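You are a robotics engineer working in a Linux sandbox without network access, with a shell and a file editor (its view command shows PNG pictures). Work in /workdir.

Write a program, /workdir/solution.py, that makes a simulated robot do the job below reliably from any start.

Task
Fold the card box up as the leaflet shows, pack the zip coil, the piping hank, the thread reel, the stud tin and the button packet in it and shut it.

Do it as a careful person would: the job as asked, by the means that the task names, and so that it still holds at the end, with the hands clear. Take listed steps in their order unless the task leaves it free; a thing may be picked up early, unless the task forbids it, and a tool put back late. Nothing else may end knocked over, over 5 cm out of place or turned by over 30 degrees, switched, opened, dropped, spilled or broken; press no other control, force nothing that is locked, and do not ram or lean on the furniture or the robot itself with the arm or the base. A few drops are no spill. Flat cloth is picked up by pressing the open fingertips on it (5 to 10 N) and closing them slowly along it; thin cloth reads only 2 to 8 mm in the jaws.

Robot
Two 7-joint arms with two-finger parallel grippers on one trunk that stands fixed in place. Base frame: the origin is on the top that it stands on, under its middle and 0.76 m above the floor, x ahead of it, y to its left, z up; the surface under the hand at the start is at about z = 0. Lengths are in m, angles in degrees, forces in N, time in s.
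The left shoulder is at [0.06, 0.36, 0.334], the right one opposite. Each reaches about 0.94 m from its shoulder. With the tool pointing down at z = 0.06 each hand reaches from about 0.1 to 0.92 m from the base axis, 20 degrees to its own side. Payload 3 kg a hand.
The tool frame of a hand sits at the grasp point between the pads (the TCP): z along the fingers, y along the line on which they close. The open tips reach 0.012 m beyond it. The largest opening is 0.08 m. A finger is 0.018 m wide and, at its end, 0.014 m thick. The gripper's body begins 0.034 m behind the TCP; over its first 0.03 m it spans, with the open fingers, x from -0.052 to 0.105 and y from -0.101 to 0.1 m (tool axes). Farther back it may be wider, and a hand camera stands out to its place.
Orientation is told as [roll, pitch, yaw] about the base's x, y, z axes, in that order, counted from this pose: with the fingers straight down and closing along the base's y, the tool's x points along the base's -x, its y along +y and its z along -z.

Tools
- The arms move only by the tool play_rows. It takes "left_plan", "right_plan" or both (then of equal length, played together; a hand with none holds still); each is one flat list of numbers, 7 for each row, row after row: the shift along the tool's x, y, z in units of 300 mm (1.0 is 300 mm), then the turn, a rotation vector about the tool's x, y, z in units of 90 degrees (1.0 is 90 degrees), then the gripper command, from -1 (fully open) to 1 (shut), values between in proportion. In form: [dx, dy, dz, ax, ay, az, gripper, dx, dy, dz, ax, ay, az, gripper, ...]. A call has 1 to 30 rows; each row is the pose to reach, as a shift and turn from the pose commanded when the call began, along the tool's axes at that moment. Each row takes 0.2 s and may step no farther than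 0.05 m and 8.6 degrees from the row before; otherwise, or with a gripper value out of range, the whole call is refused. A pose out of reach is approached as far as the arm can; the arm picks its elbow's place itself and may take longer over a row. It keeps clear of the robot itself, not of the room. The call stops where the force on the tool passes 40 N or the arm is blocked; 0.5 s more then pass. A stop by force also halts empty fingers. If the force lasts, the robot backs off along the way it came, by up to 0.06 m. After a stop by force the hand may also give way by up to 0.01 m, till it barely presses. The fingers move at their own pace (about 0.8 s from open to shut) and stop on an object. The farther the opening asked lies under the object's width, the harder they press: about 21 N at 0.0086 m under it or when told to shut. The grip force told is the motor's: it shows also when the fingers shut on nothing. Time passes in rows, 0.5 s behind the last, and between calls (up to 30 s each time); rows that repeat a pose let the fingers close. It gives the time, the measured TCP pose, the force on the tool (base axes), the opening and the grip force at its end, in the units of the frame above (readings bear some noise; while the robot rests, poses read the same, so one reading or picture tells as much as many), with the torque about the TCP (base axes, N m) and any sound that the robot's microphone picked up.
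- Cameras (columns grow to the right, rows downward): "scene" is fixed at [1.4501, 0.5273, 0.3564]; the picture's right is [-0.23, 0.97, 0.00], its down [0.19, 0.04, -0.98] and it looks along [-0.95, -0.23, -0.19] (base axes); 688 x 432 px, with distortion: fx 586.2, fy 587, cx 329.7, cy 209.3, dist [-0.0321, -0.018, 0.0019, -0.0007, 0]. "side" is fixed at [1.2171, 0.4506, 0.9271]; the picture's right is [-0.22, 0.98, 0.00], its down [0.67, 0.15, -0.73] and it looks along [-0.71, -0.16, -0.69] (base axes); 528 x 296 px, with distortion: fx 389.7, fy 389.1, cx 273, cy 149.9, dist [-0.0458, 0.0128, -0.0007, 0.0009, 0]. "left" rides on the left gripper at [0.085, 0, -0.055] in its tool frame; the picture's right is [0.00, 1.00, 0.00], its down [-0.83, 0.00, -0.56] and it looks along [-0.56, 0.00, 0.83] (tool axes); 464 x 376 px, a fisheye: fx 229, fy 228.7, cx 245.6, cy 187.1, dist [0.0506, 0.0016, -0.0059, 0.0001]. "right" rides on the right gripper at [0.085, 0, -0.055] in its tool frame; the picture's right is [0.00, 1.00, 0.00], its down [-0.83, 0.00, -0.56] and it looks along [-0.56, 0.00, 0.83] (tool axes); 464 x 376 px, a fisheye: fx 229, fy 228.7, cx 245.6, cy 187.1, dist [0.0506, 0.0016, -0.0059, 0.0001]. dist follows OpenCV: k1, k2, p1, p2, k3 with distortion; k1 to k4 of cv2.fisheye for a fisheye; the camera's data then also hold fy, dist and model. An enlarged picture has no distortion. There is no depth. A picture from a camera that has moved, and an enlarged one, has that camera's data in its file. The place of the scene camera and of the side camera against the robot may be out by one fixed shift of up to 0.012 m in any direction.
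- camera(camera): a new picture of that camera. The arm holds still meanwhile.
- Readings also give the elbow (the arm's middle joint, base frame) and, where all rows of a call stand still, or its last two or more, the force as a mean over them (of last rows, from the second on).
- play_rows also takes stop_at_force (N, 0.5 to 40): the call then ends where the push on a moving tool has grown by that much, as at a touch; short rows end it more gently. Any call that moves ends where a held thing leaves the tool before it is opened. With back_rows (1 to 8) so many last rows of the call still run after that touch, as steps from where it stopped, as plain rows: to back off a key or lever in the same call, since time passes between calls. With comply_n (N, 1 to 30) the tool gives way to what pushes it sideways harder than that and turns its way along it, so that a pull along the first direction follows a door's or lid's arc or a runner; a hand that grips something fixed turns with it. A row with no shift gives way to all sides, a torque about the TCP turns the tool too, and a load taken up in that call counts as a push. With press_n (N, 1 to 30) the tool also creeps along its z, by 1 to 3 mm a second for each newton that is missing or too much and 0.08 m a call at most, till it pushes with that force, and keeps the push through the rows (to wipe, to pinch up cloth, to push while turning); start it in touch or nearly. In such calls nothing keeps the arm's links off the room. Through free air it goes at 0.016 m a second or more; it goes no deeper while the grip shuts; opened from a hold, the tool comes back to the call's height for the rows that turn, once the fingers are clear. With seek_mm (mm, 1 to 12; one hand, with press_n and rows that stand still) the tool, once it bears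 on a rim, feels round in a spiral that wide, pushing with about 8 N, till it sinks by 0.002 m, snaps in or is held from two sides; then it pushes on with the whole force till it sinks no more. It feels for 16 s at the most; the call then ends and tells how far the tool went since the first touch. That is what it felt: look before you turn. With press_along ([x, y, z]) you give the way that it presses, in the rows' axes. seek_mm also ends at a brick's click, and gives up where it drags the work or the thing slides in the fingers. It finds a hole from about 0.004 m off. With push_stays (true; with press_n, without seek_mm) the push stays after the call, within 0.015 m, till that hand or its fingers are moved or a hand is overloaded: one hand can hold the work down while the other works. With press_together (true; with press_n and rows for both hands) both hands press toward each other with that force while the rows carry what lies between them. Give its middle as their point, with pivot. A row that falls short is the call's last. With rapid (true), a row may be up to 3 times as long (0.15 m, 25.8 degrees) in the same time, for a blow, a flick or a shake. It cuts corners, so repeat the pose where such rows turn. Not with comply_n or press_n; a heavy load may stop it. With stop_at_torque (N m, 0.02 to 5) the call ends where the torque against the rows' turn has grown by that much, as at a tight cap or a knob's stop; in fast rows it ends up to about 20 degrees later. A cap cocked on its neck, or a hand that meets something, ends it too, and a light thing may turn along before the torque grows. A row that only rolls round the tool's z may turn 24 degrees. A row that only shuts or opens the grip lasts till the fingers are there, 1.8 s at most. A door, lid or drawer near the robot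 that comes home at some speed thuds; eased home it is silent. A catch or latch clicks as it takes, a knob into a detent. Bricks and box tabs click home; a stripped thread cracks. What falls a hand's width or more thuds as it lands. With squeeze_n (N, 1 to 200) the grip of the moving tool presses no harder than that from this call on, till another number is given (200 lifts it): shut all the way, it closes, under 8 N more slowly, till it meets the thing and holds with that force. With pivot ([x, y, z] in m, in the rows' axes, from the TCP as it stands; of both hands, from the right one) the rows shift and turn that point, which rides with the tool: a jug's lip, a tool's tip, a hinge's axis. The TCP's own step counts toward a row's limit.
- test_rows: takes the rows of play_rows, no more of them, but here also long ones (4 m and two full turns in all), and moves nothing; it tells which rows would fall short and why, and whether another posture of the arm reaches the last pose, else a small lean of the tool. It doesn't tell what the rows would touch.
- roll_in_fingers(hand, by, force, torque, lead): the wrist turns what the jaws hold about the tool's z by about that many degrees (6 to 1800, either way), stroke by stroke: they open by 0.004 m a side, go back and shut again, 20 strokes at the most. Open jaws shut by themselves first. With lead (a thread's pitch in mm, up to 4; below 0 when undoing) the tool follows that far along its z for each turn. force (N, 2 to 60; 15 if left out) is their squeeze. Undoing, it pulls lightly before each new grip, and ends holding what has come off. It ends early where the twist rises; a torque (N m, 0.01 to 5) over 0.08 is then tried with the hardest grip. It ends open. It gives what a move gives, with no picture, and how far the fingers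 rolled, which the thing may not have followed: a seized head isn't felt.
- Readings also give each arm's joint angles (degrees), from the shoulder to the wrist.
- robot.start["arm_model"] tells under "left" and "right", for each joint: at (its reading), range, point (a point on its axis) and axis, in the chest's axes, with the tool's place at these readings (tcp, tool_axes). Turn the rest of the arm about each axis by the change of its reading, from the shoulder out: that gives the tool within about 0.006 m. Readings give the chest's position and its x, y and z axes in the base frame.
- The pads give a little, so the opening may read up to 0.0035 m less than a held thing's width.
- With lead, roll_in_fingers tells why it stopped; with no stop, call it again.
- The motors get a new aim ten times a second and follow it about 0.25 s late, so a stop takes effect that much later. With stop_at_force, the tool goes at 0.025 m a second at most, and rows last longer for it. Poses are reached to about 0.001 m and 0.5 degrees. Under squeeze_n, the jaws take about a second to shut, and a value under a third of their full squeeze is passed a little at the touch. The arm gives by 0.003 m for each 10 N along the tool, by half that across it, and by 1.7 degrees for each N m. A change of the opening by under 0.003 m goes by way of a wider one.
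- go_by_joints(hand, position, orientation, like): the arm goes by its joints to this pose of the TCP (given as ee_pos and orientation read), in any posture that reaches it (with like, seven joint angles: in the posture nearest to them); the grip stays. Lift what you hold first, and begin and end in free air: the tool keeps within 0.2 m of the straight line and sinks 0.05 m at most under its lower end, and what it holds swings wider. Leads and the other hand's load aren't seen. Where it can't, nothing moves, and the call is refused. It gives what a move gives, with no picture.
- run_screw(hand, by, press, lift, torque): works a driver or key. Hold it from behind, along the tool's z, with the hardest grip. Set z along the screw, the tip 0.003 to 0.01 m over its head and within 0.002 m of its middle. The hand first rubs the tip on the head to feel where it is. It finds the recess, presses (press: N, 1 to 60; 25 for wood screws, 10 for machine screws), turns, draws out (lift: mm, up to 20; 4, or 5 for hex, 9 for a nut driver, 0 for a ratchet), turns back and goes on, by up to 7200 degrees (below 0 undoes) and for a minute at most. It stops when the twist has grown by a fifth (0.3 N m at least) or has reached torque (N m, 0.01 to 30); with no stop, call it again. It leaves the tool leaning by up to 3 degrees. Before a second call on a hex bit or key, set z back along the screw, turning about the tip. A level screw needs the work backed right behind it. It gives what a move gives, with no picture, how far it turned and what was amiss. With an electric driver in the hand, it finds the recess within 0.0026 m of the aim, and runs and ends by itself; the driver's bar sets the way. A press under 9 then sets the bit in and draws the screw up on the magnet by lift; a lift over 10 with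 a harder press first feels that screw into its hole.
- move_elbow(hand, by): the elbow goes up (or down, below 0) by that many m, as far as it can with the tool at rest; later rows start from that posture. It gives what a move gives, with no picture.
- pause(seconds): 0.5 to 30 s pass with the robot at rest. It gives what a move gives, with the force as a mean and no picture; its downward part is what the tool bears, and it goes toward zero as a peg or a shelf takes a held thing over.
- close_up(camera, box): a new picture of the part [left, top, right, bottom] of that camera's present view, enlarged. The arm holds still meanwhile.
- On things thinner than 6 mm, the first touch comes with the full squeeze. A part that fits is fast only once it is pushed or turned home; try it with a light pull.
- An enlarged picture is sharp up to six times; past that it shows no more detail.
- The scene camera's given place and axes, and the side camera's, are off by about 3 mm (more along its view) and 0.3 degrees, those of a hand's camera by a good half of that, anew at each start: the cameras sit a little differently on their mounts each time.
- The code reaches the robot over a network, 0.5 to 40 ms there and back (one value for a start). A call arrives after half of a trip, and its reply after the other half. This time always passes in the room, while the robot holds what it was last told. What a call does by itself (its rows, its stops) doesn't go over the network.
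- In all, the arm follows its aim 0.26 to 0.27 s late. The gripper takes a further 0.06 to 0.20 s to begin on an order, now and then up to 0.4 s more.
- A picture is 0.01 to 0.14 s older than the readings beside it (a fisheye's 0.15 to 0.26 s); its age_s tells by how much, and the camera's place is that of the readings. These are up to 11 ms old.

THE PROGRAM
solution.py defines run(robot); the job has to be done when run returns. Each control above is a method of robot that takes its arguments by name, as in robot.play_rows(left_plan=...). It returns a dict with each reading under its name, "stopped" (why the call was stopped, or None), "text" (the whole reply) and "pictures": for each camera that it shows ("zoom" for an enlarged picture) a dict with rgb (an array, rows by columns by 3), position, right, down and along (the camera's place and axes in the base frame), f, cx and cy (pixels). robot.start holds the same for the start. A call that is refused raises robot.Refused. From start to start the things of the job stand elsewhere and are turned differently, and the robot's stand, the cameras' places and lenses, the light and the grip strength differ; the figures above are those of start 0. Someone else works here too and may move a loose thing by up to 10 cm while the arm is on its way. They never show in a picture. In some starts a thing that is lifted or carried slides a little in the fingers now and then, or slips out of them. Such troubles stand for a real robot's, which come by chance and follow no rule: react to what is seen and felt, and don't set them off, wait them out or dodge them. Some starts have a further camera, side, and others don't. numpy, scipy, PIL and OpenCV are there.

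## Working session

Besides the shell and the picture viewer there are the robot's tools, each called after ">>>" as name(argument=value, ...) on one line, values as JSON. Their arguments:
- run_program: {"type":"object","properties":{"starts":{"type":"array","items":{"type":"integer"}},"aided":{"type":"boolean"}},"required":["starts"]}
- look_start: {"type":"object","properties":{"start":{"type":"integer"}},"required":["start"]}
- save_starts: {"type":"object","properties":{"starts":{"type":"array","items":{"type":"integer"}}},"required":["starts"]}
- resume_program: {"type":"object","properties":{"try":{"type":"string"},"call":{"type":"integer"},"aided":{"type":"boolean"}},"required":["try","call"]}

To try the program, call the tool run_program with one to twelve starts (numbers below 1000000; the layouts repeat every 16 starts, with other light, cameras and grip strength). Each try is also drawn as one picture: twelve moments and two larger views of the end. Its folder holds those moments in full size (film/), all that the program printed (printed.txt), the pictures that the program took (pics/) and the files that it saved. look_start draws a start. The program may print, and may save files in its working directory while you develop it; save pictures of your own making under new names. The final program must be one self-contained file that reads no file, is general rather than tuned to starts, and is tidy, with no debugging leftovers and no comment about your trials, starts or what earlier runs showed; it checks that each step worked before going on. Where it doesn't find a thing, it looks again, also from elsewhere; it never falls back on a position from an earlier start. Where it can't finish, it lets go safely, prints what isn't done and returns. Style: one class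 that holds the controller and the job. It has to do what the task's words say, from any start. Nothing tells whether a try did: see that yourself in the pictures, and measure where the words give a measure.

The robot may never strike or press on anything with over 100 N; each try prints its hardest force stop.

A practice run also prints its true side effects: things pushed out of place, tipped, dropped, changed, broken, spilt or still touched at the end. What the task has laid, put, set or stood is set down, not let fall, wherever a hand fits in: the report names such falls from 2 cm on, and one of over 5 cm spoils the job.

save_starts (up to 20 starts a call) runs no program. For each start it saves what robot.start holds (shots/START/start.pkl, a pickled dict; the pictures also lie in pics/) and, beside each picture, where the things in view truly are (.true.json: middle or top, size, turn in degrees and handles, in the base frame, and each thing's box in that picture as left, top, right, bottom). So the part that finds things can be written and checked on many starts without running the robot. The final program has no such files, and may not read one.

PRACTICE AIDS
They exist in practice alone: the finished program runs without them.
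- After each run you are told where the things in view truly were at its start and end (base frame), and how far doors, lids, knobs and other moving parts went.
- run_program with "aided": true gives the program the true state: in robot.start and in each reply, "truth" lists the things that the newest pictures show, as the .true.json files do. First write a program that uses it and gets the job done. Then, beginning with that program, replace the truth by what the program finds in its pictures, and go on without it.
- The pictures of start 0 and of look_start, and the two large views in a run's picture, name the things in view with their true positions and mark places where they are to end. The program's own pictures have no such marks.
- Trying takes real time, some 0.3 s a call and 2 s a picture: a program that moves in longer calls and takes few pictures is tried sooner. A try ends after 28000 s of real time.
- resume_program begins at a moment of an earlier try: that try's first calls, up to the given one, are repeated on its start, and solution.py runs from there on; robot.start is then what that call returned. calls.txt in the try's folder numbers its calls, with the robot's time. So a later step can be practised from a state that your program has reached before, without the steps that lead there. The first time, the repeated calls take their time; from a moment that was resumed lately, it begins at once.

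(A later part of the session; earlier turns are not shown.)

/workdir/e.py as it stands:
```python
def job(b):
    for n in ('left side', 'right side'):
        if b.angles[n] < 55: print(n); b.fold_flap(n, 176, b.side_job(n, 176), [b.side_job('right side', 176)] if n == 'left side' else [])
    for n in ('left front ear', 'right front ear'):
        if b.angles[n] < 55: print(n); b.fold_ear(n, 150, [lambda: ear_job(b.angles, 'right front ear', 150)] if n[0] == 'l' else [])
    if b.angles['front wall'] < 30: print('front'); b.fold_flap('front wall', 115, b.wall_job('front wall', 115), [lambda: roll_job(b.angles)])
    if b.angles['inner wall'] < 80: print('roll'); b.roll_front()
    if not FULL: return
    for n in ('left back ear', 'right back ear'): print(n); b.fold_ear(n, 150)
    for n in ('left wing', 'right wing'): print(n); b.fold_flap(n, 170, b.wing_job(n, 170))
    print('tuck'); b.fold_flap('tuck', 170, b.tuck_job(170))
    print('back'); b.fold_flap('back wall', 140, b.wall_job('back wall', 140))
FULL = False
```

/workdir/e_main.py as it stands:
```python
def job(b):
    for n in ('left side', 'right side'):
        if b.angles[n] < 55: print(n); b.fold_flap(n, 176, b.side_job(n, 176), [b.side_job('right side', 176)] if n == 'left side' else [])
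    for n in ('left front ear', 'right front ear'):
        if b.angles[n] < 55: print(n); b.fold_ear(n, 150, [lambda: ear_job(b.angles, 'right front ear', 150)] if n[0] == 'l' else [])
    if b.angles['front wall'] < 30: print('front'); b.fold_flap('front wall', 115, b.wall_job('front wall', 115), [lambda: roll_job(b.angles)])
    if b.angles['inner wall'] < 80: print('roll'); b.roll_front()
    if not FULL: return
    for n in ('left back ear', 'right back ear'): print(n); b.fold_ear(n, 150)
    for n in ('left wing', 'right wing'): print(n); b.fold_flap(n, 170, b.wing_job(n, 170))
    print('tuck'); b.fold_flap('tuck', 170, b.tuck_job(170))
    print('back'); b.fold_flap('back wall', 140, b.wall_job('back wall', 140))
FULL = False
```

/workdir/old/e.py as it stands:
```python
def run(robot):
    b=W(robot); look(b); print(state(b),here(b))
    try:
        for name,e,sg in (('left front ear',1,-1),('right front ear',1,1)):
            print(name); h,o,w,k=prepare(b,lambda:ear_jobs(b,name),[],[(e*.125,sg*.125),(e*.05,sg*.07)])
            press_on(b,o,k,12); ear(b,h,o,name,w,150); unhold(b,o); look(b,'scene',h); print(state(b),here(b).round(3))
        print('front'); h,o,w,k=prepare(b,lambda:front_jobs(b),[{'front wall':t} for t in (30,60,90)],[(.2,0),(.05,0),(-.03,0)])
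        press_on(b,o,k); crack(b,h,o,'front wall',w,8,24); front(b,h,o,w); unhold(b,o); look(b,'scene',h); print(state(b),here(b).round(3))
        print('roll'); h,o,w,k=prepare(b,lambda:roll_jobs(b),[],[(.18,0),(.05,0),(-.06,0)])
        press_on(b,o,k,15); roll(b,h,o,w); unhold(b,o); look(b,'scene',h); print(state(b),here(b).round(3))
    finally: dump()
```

>>> run_program(starts=[4,13], aided=true)

```text
start 4: the program ran to its end; ended at 282 s after 147 calls; force stops 1, the hardest at 41 N; side effects: none; picture: runs/047_start4/film.png
truly, at the start (base frame, m): card box middle [0.279, 0.179, 0.002], turned 112.0 degrees; zip coil middle [0.6, 0.366, 0.017], turned -175.0 degrees; card box inside top [0.278, 0.178, 0.003], turned 112.0 degrees; piping hank middle [0.607, 0.276, 0.016], turned -175.0 degrees; thread reel middle [0.527, 0.32, 0.018], turned -175.0 degrees; stud tin middle [0.538, 0.211, 0.015], turned -175.0 degrees; button packet middle [0.615, 0.182, 0.016], turned -175.0 degrees; card box right front ear middle [0.335, 0.34, 0.002], turned to -0.0 degrees (shut 90.0, open 0.0); card box inner wall middle [0.439, 0.245, 0.002], turned to -0.0 degrees (shut 90.0, open 0.0); card box wall top middle [0.412, 0.233, 0.002], turned to -0.0 degrees (shut 90.0, open 0.0); card box front wall middle [0.384, 0.222, 0.002], turned to -0.0 degrees (shut 90.0, open 0.0); card box right side middle [0.231, 0.297, 0.002], turned to 0.0 degrees (shut 90.0, open 0.0); leaflet middle [0.391, -0.145, 0.133], turned 172.0 degrees; card box left front ear middle [0.432, 0.103, 0.002], turned to -0.0 degrees (shut 90.0, open 0.0); notions tray middle [0.571, 0.274, 0.006], turned -175.0 degrees; iron heat dial middle [0.92, -0.035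, 0.087], turned to 0.0 degrees (shut 0.0, open 270.0)
truly, at the end (base frame, m): card box middle [0.28, 0.217, 0.002], turned 29.0 degrees; zip coil middle [0.6, 0.366, 0.017], turned -175.0 degrees; card box inside top [0.279, 0.218, 0.003], turned 29.0 degrees; piping hank middle [0.607, 0.276, 0.016], turned -175.0 degrees; thread reel middle [0.527, 0.32, 0.018], turned -175.0 degrees; stud tin middle [0.538, 0.211, 0.015], turned -175.0 degrees; button packet middle [0.615, 0.182, 0.016], turned -175.0 degrees; card box inner wall middle [0.332, 0.123, 0.071], turned to 47.0 degrees (shut 90.0, open 0.0); card box wall top middle [0.339, 0.111, 0.046], turned to 26.6 degrees (shut 90.0, open 0.0); card box front wall middle [0.33, 0.126, 0.022], turned to 50.9 degrees (shut 90.0, open 0.0); card box right front ear middle [0.388, 0.177, 0.031], turned to 82.8 degrees (shut 90.0, open 0.0); card box right back ear middle [0.335, 0.369, 0.026], turned to -38.8 degrees (shut 90.0, open 0.0); card box left front ear middle [0.257, 0.104, 0.031], turned to 83.1 degrees (shut 90.0, open 0.0); card box back wall middle [0.225, 0.316, 0.002], turned to 0.0 degrees (shut 90.0, open 0.0); card box right side middle [0.371, 0.267, 0.028], turned to 84.4 degrees (shut 90.0, open 0.0); card box right lid wing middle [0.274, 0.47, 0.002], turned to 0.3 degrees (shut 90.0, open 0.0)
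truly, parts that move: card box right front ear turns from 90 (shut) to 0 (open) degrees: -0 at the start, -72.6 to 147 on the way, 82.8 at the end; card box inner wall turns from 90 (shut) to 0 (open) degrees: -0 at the start, -0.5 to 85 on the way, 47 at the end; card box wall top turns from 90 (shut) to 0 (open) degrees: -0 at the start, -0 to 47.7 on the way, 26.6 at the end; card box front wall turns from 90 (shut) to 0 (open) degrees: -0 at the start, -0 to 91.9 on the way, 50.9 at the end; card box right side turns from 90 (shut) to 0 (open) degrees: 0 at the start, 0 to 160.4 on the way, 84.4 at the end; card box left front ear turns from 90 (shut) to 0 (open) degrees: -0 at the start, -61.4 to 147 on the way, 83.1 at the end; iron heat dial turns from 0 (shut) to 270 (open) degrees: 0 at the start, 0 to 0 on the way, 0 at the end; card box right back ear turns from 90 (shut) to 0 (open) degrees: 0 at the start, -76.1 to 0.5 on the way, -38.8 at the end
-> [  0.285   0.205 -60.   ] room -0.000 cpu=6
   at [  0.285   0.205 -60.   ]
  left works, clear 0.013 [  8.   0. -90.] hold [ 0.055 -0.062  0.018] [  0. -20.  90.]
   crack 11.0
   t=101 cpu=7 LS:89 LFE:-31 LBE:-34 RS:11 [  0.284   0.205 -60.   ]
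   peak F [-8.3  0.  25.9] H [ 3.3 -4.9 26.1] w 0.0 LS:89 LFE:-31 LBE:-34 RS:160 RFE:-73 RBE:-76
   t=125 cpu=7 LS:89 LFE:-31 LBE:-34 RS:90 RFE:-37 RBE:-76 [  0.284   0.206 -60.   ]
left front ear
  right works, clear 0.013 [ -4.  11. 148.] hold [-0.17   0.07   0.018] [ 0. 35. 60.]
   pinch 0.0025 [-1.4 -3.   0.4]
   peak F [ 1.1  2.5 -0.6] H [ 2.5 -2.7 12.4] w 0.003 LS:83 LFE:147 LBE:-34 RS:90 RFE:-37 RBE:-42
   t=157 cpu=8 LS:84 LFE:76 LBE:-34 RS:90 RFE:-37 RBE:-39 [  0.285   0.205 -61.   ]
right front ear
  left works, clear 0.012 [ -4. -11.  38.] hold [-0.048  0.004  0.018] [  0. -20.  60.]
   pinch 0.0027 [-0.2  3.5  3.1]
   peak F [-0.1 -2.4  0.8] H [ 1.5 -1.6 12.6] w 0.0027 LS:84 LFE:76 LBE:-34 RS:84 RFE:147 RBE:-39
   t=195 cpu=9 LS:84 LFE:76 LBE:-34 RS:85 RFE:76 RBE:-39 [  0.284   0.205 -61.   ]
front
  left works, clear 0.007 [0. 0. 0.] hold [-0.074  0.059  0.018] [  0. -20.  90.]
   crack 7.0
   t=222 cpu=11 WT:7 LS:84 LFE:76 LBE:-34 RS:85 RFE:76 RBE:-39 [  0.283   0.21  -61.   ]
   peak F [ 2.1 -0.8 -0.9] H [-3.4  0.5 20.4] w 0.0 FW:91 WT:26 IW:7 LS:84 LFE:93 LBE:-34 RS:83 RFE:93 RBE:-39
   t=236 cpu=12 FW:44 WT:14 IW:1 LS:84 LFE:78 LBE:-34 RS:83 RFE:79 RBE:-39 [  0.283   0.209 -61.   ]
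roll
  right works, clear 0.011 [ 0.  0. 90.] hold [-0.17   0.06   0.018] [ 0. 35. 45.]
   peak F [12.4 -6.5 26.2] H [-2.3 -0.4 21.2] w 0.0458 FW:92 WT:42 IW:54 LS:82 LFE:102 LBE:-34 RS:83 RFE:105 RBE:-38
STOP stopped in row 4 (right hand): the force on the tool passed its limit at 41
   peak F [ 0.  -0.1  3.6] H [-0.6  0.6  1.6] w 0.0412 FW:90 WT:47 IW:55 LS:82 LFE:94 LBE:-34 RS:83 RFE:94 RBE:-38
[0.3384 0.1587 0.0666]
   peak F [ 4.8 -1.6 11.8] H [-1.  -1.   1.7] w 0.0164 FW:91 WT:47 IW:68 LS:82 LFE:94 LBE:-34 RS:83 RFE:95 RBE:-40
[0.3384 0.1588 0.0666]
   peak F [ 8.4 -5.5 20.9] H [-1.6  0.3  2.1] w 0.0164 FW:91 WT:47 IW:68 LS:82 LFE:94 LBE:-34 RS:83 RFE:95 RBE:-40
[0.3385 0.1591 0.0665]
   peak F [ 8.9 -7.3 27.8] H [-1.6  0.4  2.1] w 0.0164 FW:91 WT:48 IW:68 LS:82 LFE:94 LBE:-34 RS:83 RFE:95 RBE:-40
   peak F [10.2 -5.9 26.8] H [-1.1  0.   1.5] w 0.0121 FW:91 WT:43 IW:85 LS:82 LFE:93 LBE:-34 RS:83 RFE:93 RBE:-41
   t=282 cpu=13 FW:51 WT:27 IW:47 LS:82 LFE:83 LBE:-34 RS:84 RFE:83 RBE:-39 [  0.28    0.217 -61.   ]

start 13: the program ran to its end; ended at 300 s after 159 calls; force stops 0; side effects: none; picture: runs/047_start13/film.png
truly, at the start (base frame, m): card box middle [0.302, 0.236, 0.002], turned 93.0 degrees; zip coil middle [0.623, 0.38, 0.017], turned -142.0 degrees; card box inside top [0.3, 0.236, 0.003], turned 93.0 degrees; piping hank middle [0.678, 0.309, 0.016], turned -142.0 degrees; thread reel middle [0.588, 0.302, 0.018], turned -142.0 degrees; stud tin middle [0.657, 0.217, 0.015], turned -142.0 degrees; button packet middle [0.737, 0.234, 0.016], turned -142.0 degrees; leaflet middle [0.381, -0.038, 0.133], turned -167.0 degrees; card box left front ear middle [0.421, 0.114, 0.002], turned to -0.0 degrees (shut 90.0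, open 0.0); card box inner wall middle [0.474, 0.245, 0.002], turned to -0.0 degrees (shut 90.0, open 0.0); card box wall top middle [0.445, 0.244, 0.002], turned to -0.0 degrees (shut 90.0, open 0.0); card box left side middle [0.309, 0.108, 0.002], turned to 0.0 degrees (shut 90.0, open 0.0); card box front wall middle [0.415, 0.242, 0.002], turned to -0.0 degrees (shut 90.0, open 0.0); card box right side middle [0.295, 0.364, 0.002], turned to 0.0 degrees (shut 90.0, open 0.0); card box right front ear middle [0.408, 0.37, 0.002], turned to -0.0 degrees (shut 90.0, open 0.0); card box right back ear middle [0.183, 0.358, 0.002], turned to 0.0 degrees (shut 90.0, open 0.0)
truly, at the end (base frame, m): card box middle [0.32, 0.324, 0.002], turned -30.0 degrees; zip coil middle [0.623, 0.38, 0.017], turned -142.0 degrees; card box inside top [0.321, 0.326, 0.003], turned -30.0 degrees; piping hank middle [0.678, 0.309, 0.016], turned -142.0 degrees; thread reel middle [0.588, 0.302, 0.018], turned -142.0 degrees; stud tin middle [0.657, 0.217, 0.015], turned -142.0 degrees; button packet middle [0.737, 0.234, 0.016], turned -142.0 degrees; card box inner wall middle [0.274, 0.244, 0.058], turned to 54.1 degrees (shut 90.0, open 0.0); card box wall top middle [0.261, 0.222, 0.046], turned to 56.3 degrees (shut 90.0, open 0.0); card box front wall middle [0.269, 0.235, 0.022], turned to 51.3 degrees (shut 90.0, open 0.0); card box right back ear middle [0.476, 0.359, 0.028], turned to -32.3 degrees (shut 90.0, open 0.0); card box right front ear middle [0.341, 0.215, 0.028], turned to 86.9 degrees (shut 90.0, open 0.0); card box left front ear middle [0.215, 0.287, 0.028], turned to 87.2 degrees (shut 90.0, open 0.0); card box back wall middle [0.377, 0.423, 0.002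], turned to 0.0 degrees (shut 90.0, open 0.0); card box right side middle [0.408, 0.274, 0.028], turned to 89.5 degrees (shut 90.0, open 0.0); card box left side middle [0.232, 0.375, 0.028], turned to 89.8 degrees (shut 90.0, open 0.0)
truly, parts that move: card box left front ear turns from 90 (shut) to 0 (open) degrees: -0 at the start, -70.6 to 149.8 on the way, 87.2 at the end; card box inner wall turns from 90 (shut) to 0 (open) degrees: -0 at the start, -0 to 93.8 on the way, 54.1 at the end; card box wall top turns from 90 (shut) to 0 (open) degrees: -0 at the start, -0 to 98 on the way, 56.3 at the end; card box left side turns from 90 (shut) to 0 (open) degrees: 0 at the start, 0 to 158.7 on the way, 89.8 at the end; card box front wall turns from 90 (shut) to 0 (open) degrees: -0 at the start, -0.1 to 91.1 on the way, 51.3 at the end; card box right side turns from 90 (shut) to 0 (open) degrees: 0 at the start, 0 to 159.1 on the way, 89.5 at the end; card box right front ear turns from 90 (shut) to 0 (open) degrees: -0 at the start, -62.6 to 149.5 on the way, 86.9 at the end; card box right back ear turns from 90 (shut) to 0 (open) degrees: 0 at the start, -71.9 to 0.2 on the way, -32.3 at the end
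  crack 12.0
   t=87 cpu=8 LS:90 LFE:-35 LBE:-32 RS:11 [  0.298   0.262 -21.   ]
   peak F [-8.4 -3.3 37.4] H [ 0.5 -5.2 27. ] w 0.0002 LS:90 LFE:-35 LBE:-32 RS:159 RFE:-63 RBE:-72
   t=110 cpu=8 LS:90 LFE:-35 LBE:-32 RS:90 RFE:-32 RBE:-36 [  0.298   0.262 -21.   ]
left front ear
  slide [  0.298   0.262 -21.   ] -> [  0.375   0.31  -96.   ] room 0.012 cpu=11
   at [  0.375   0.309 -96.   ]
  right works, clear 0.014 [ -4.  -3. 145.] hold [-0.111  0.07   0.018] [  0. -20.   0.]
   pinch 0.0024 [-0.9  0.7 -0.5]
   peak F [-1.5  0.5  1.8] H [ 3.1 -2.2 15.8] w 0.0024 LS:85 LFE:150 LBE:-34 RS:86 RFE:-32 RBE:-33
   t=162 cpu=11 LS:85 LFE:77 LBE:-34 RS:86 RFE:-32 RBE:-33 [  0.375   0.309 -96.   ]
right front ear
  right works, clear 0.012 [   4.   -3. -148.] hold [-0.111  0.07   0.018] [  0. -20.   0.]
   pinch 0.0025 [1.3 0.2 0.2]
   peak F [-4.1 -0.2 -1.7] H [ 3.7 -0.  13.1] w 0.0025 LS:85 LFE:77 LBE:-34 RS:84 RFE:150 RBE:-32
   t=188 cpu=12 LS:85 LFE:77 LBE:-34 RS:84 RFE:77 RBE:-32 [  0.376   0.309 -96.   ]
front
  right works, clear 0.018 [8. 0. 0.] hold [-0.073 -0.035  0.018] [  0.  35. 135.]
   crack 6.4
   t=217 cpu=14 WT:8 LS:85 LFE:77 LBE:-34 RS:84 RFE:77 RBE:-32 [  0.377   0.312 -96.   ]
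   peak F [ 4.  -1.  -0.4] H [-3.1 -1.4 23. ] w 0.0003 FW:91 WT:26 IW:11 LS:82 LFE:96 LBE:-34 RS:84 RFE:95 RBE:-32
   t=231 cpu=14 FW:45 WT:12 IW:3 LS:82 LFE:79 LBE:-34 RS:82 RFE:95 RBE:-32 [  0.377   0.311 -96.   ]
roll
  slide [  0.377   0.311 -96.   ] -> [   0.315    0.325 -120.   ] room 0.015 cpu=18
   at [   0.32     0.323 -120.   ]
  right works, clear 0.010 [  0.   0. -90.] hold [-0.115  0.06   0.018] [  0.  35. 180.]
   peak F [1.  0.1 4.3] H [ 2.1 -0.8 17.9] w 0.0484 FW:90 WT:93 IW:14 LS:82 LFE:94 LBE:-34 RS:90 RFE:92 RBE:-32
   peak F [-8.6  1.1  6.9] H [ 0.6 -0.8 18. ] w 0.0192 FW:89 WT:90 IW:72 LS:82 LFE:90 LBE:-34 RS:90 RFE:90 RBE:-32
[0.2817 0.2546 0.0337]
   peak F [ 0.2  2.9 14.7] H [-0.  -0.6 17.4] w 0.0175 FW:89 WT:84 IW:82 LS:82 LFE:90 LBE:-34 RS:90 RFE:90 RBE:-32
[0.2817 0.2547 0.0337]
   peak F [ 1.5  2.4 20.9] H [ 0.3  0.1 16.6] w 0.0174 FW:89 WT:83 IW:83 LS:82 LFE:90 LBE:-34 RS:90 RFE:90 RBE:-32
[0.2817 0.2549 0.0336]
   peak F [ 4.3  3.1 29. ] H [ 0.1 -0.3 16.3] w 0.017 FW:90 WT:81 IW:86 LS:82 LFE:90 LBE:-34 RS:90 RFE:90 RBE:-32
   peak F [ 5.2  2.2 30.4] H [ 0.5 -0.2 15.9] w 0.0152 FW:90 WT:75 IW:94 LS:82 LFE:90 LBE:-34 RS:90 RFE:90 RBE:-32
   t=300 cpu=19 FW:51 WT:56 IW:54 LS:90 LFE:87 LBE:-34 RS:90 RFE:87 RBE:-32 [   0.32     0.324 -120.   ]
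```

```bash
cd /workdir; ls; wc -l src/*.py aid.py e.py e_main.py
```

```text
aid.py
cam.py
e.py
e_main.py
fail.pkl
fake.py
fake2.py
gj.json
kin.py
last.sh
lay.py
lg.py
lib.py
log.json
mk.sh
mont.py
old
ops.py
pics
plan.py
runs
scan.py
shots
solution.py
src
start0
t.py
w
  222 src/1_arm.py
  257 src/2_card.py
  434 src/4_motion.py
  123 src/6_job.py
    2 src/9_run.py
   47 aid.py
   13 e.py
   13 e_main.py
 1111 total
```

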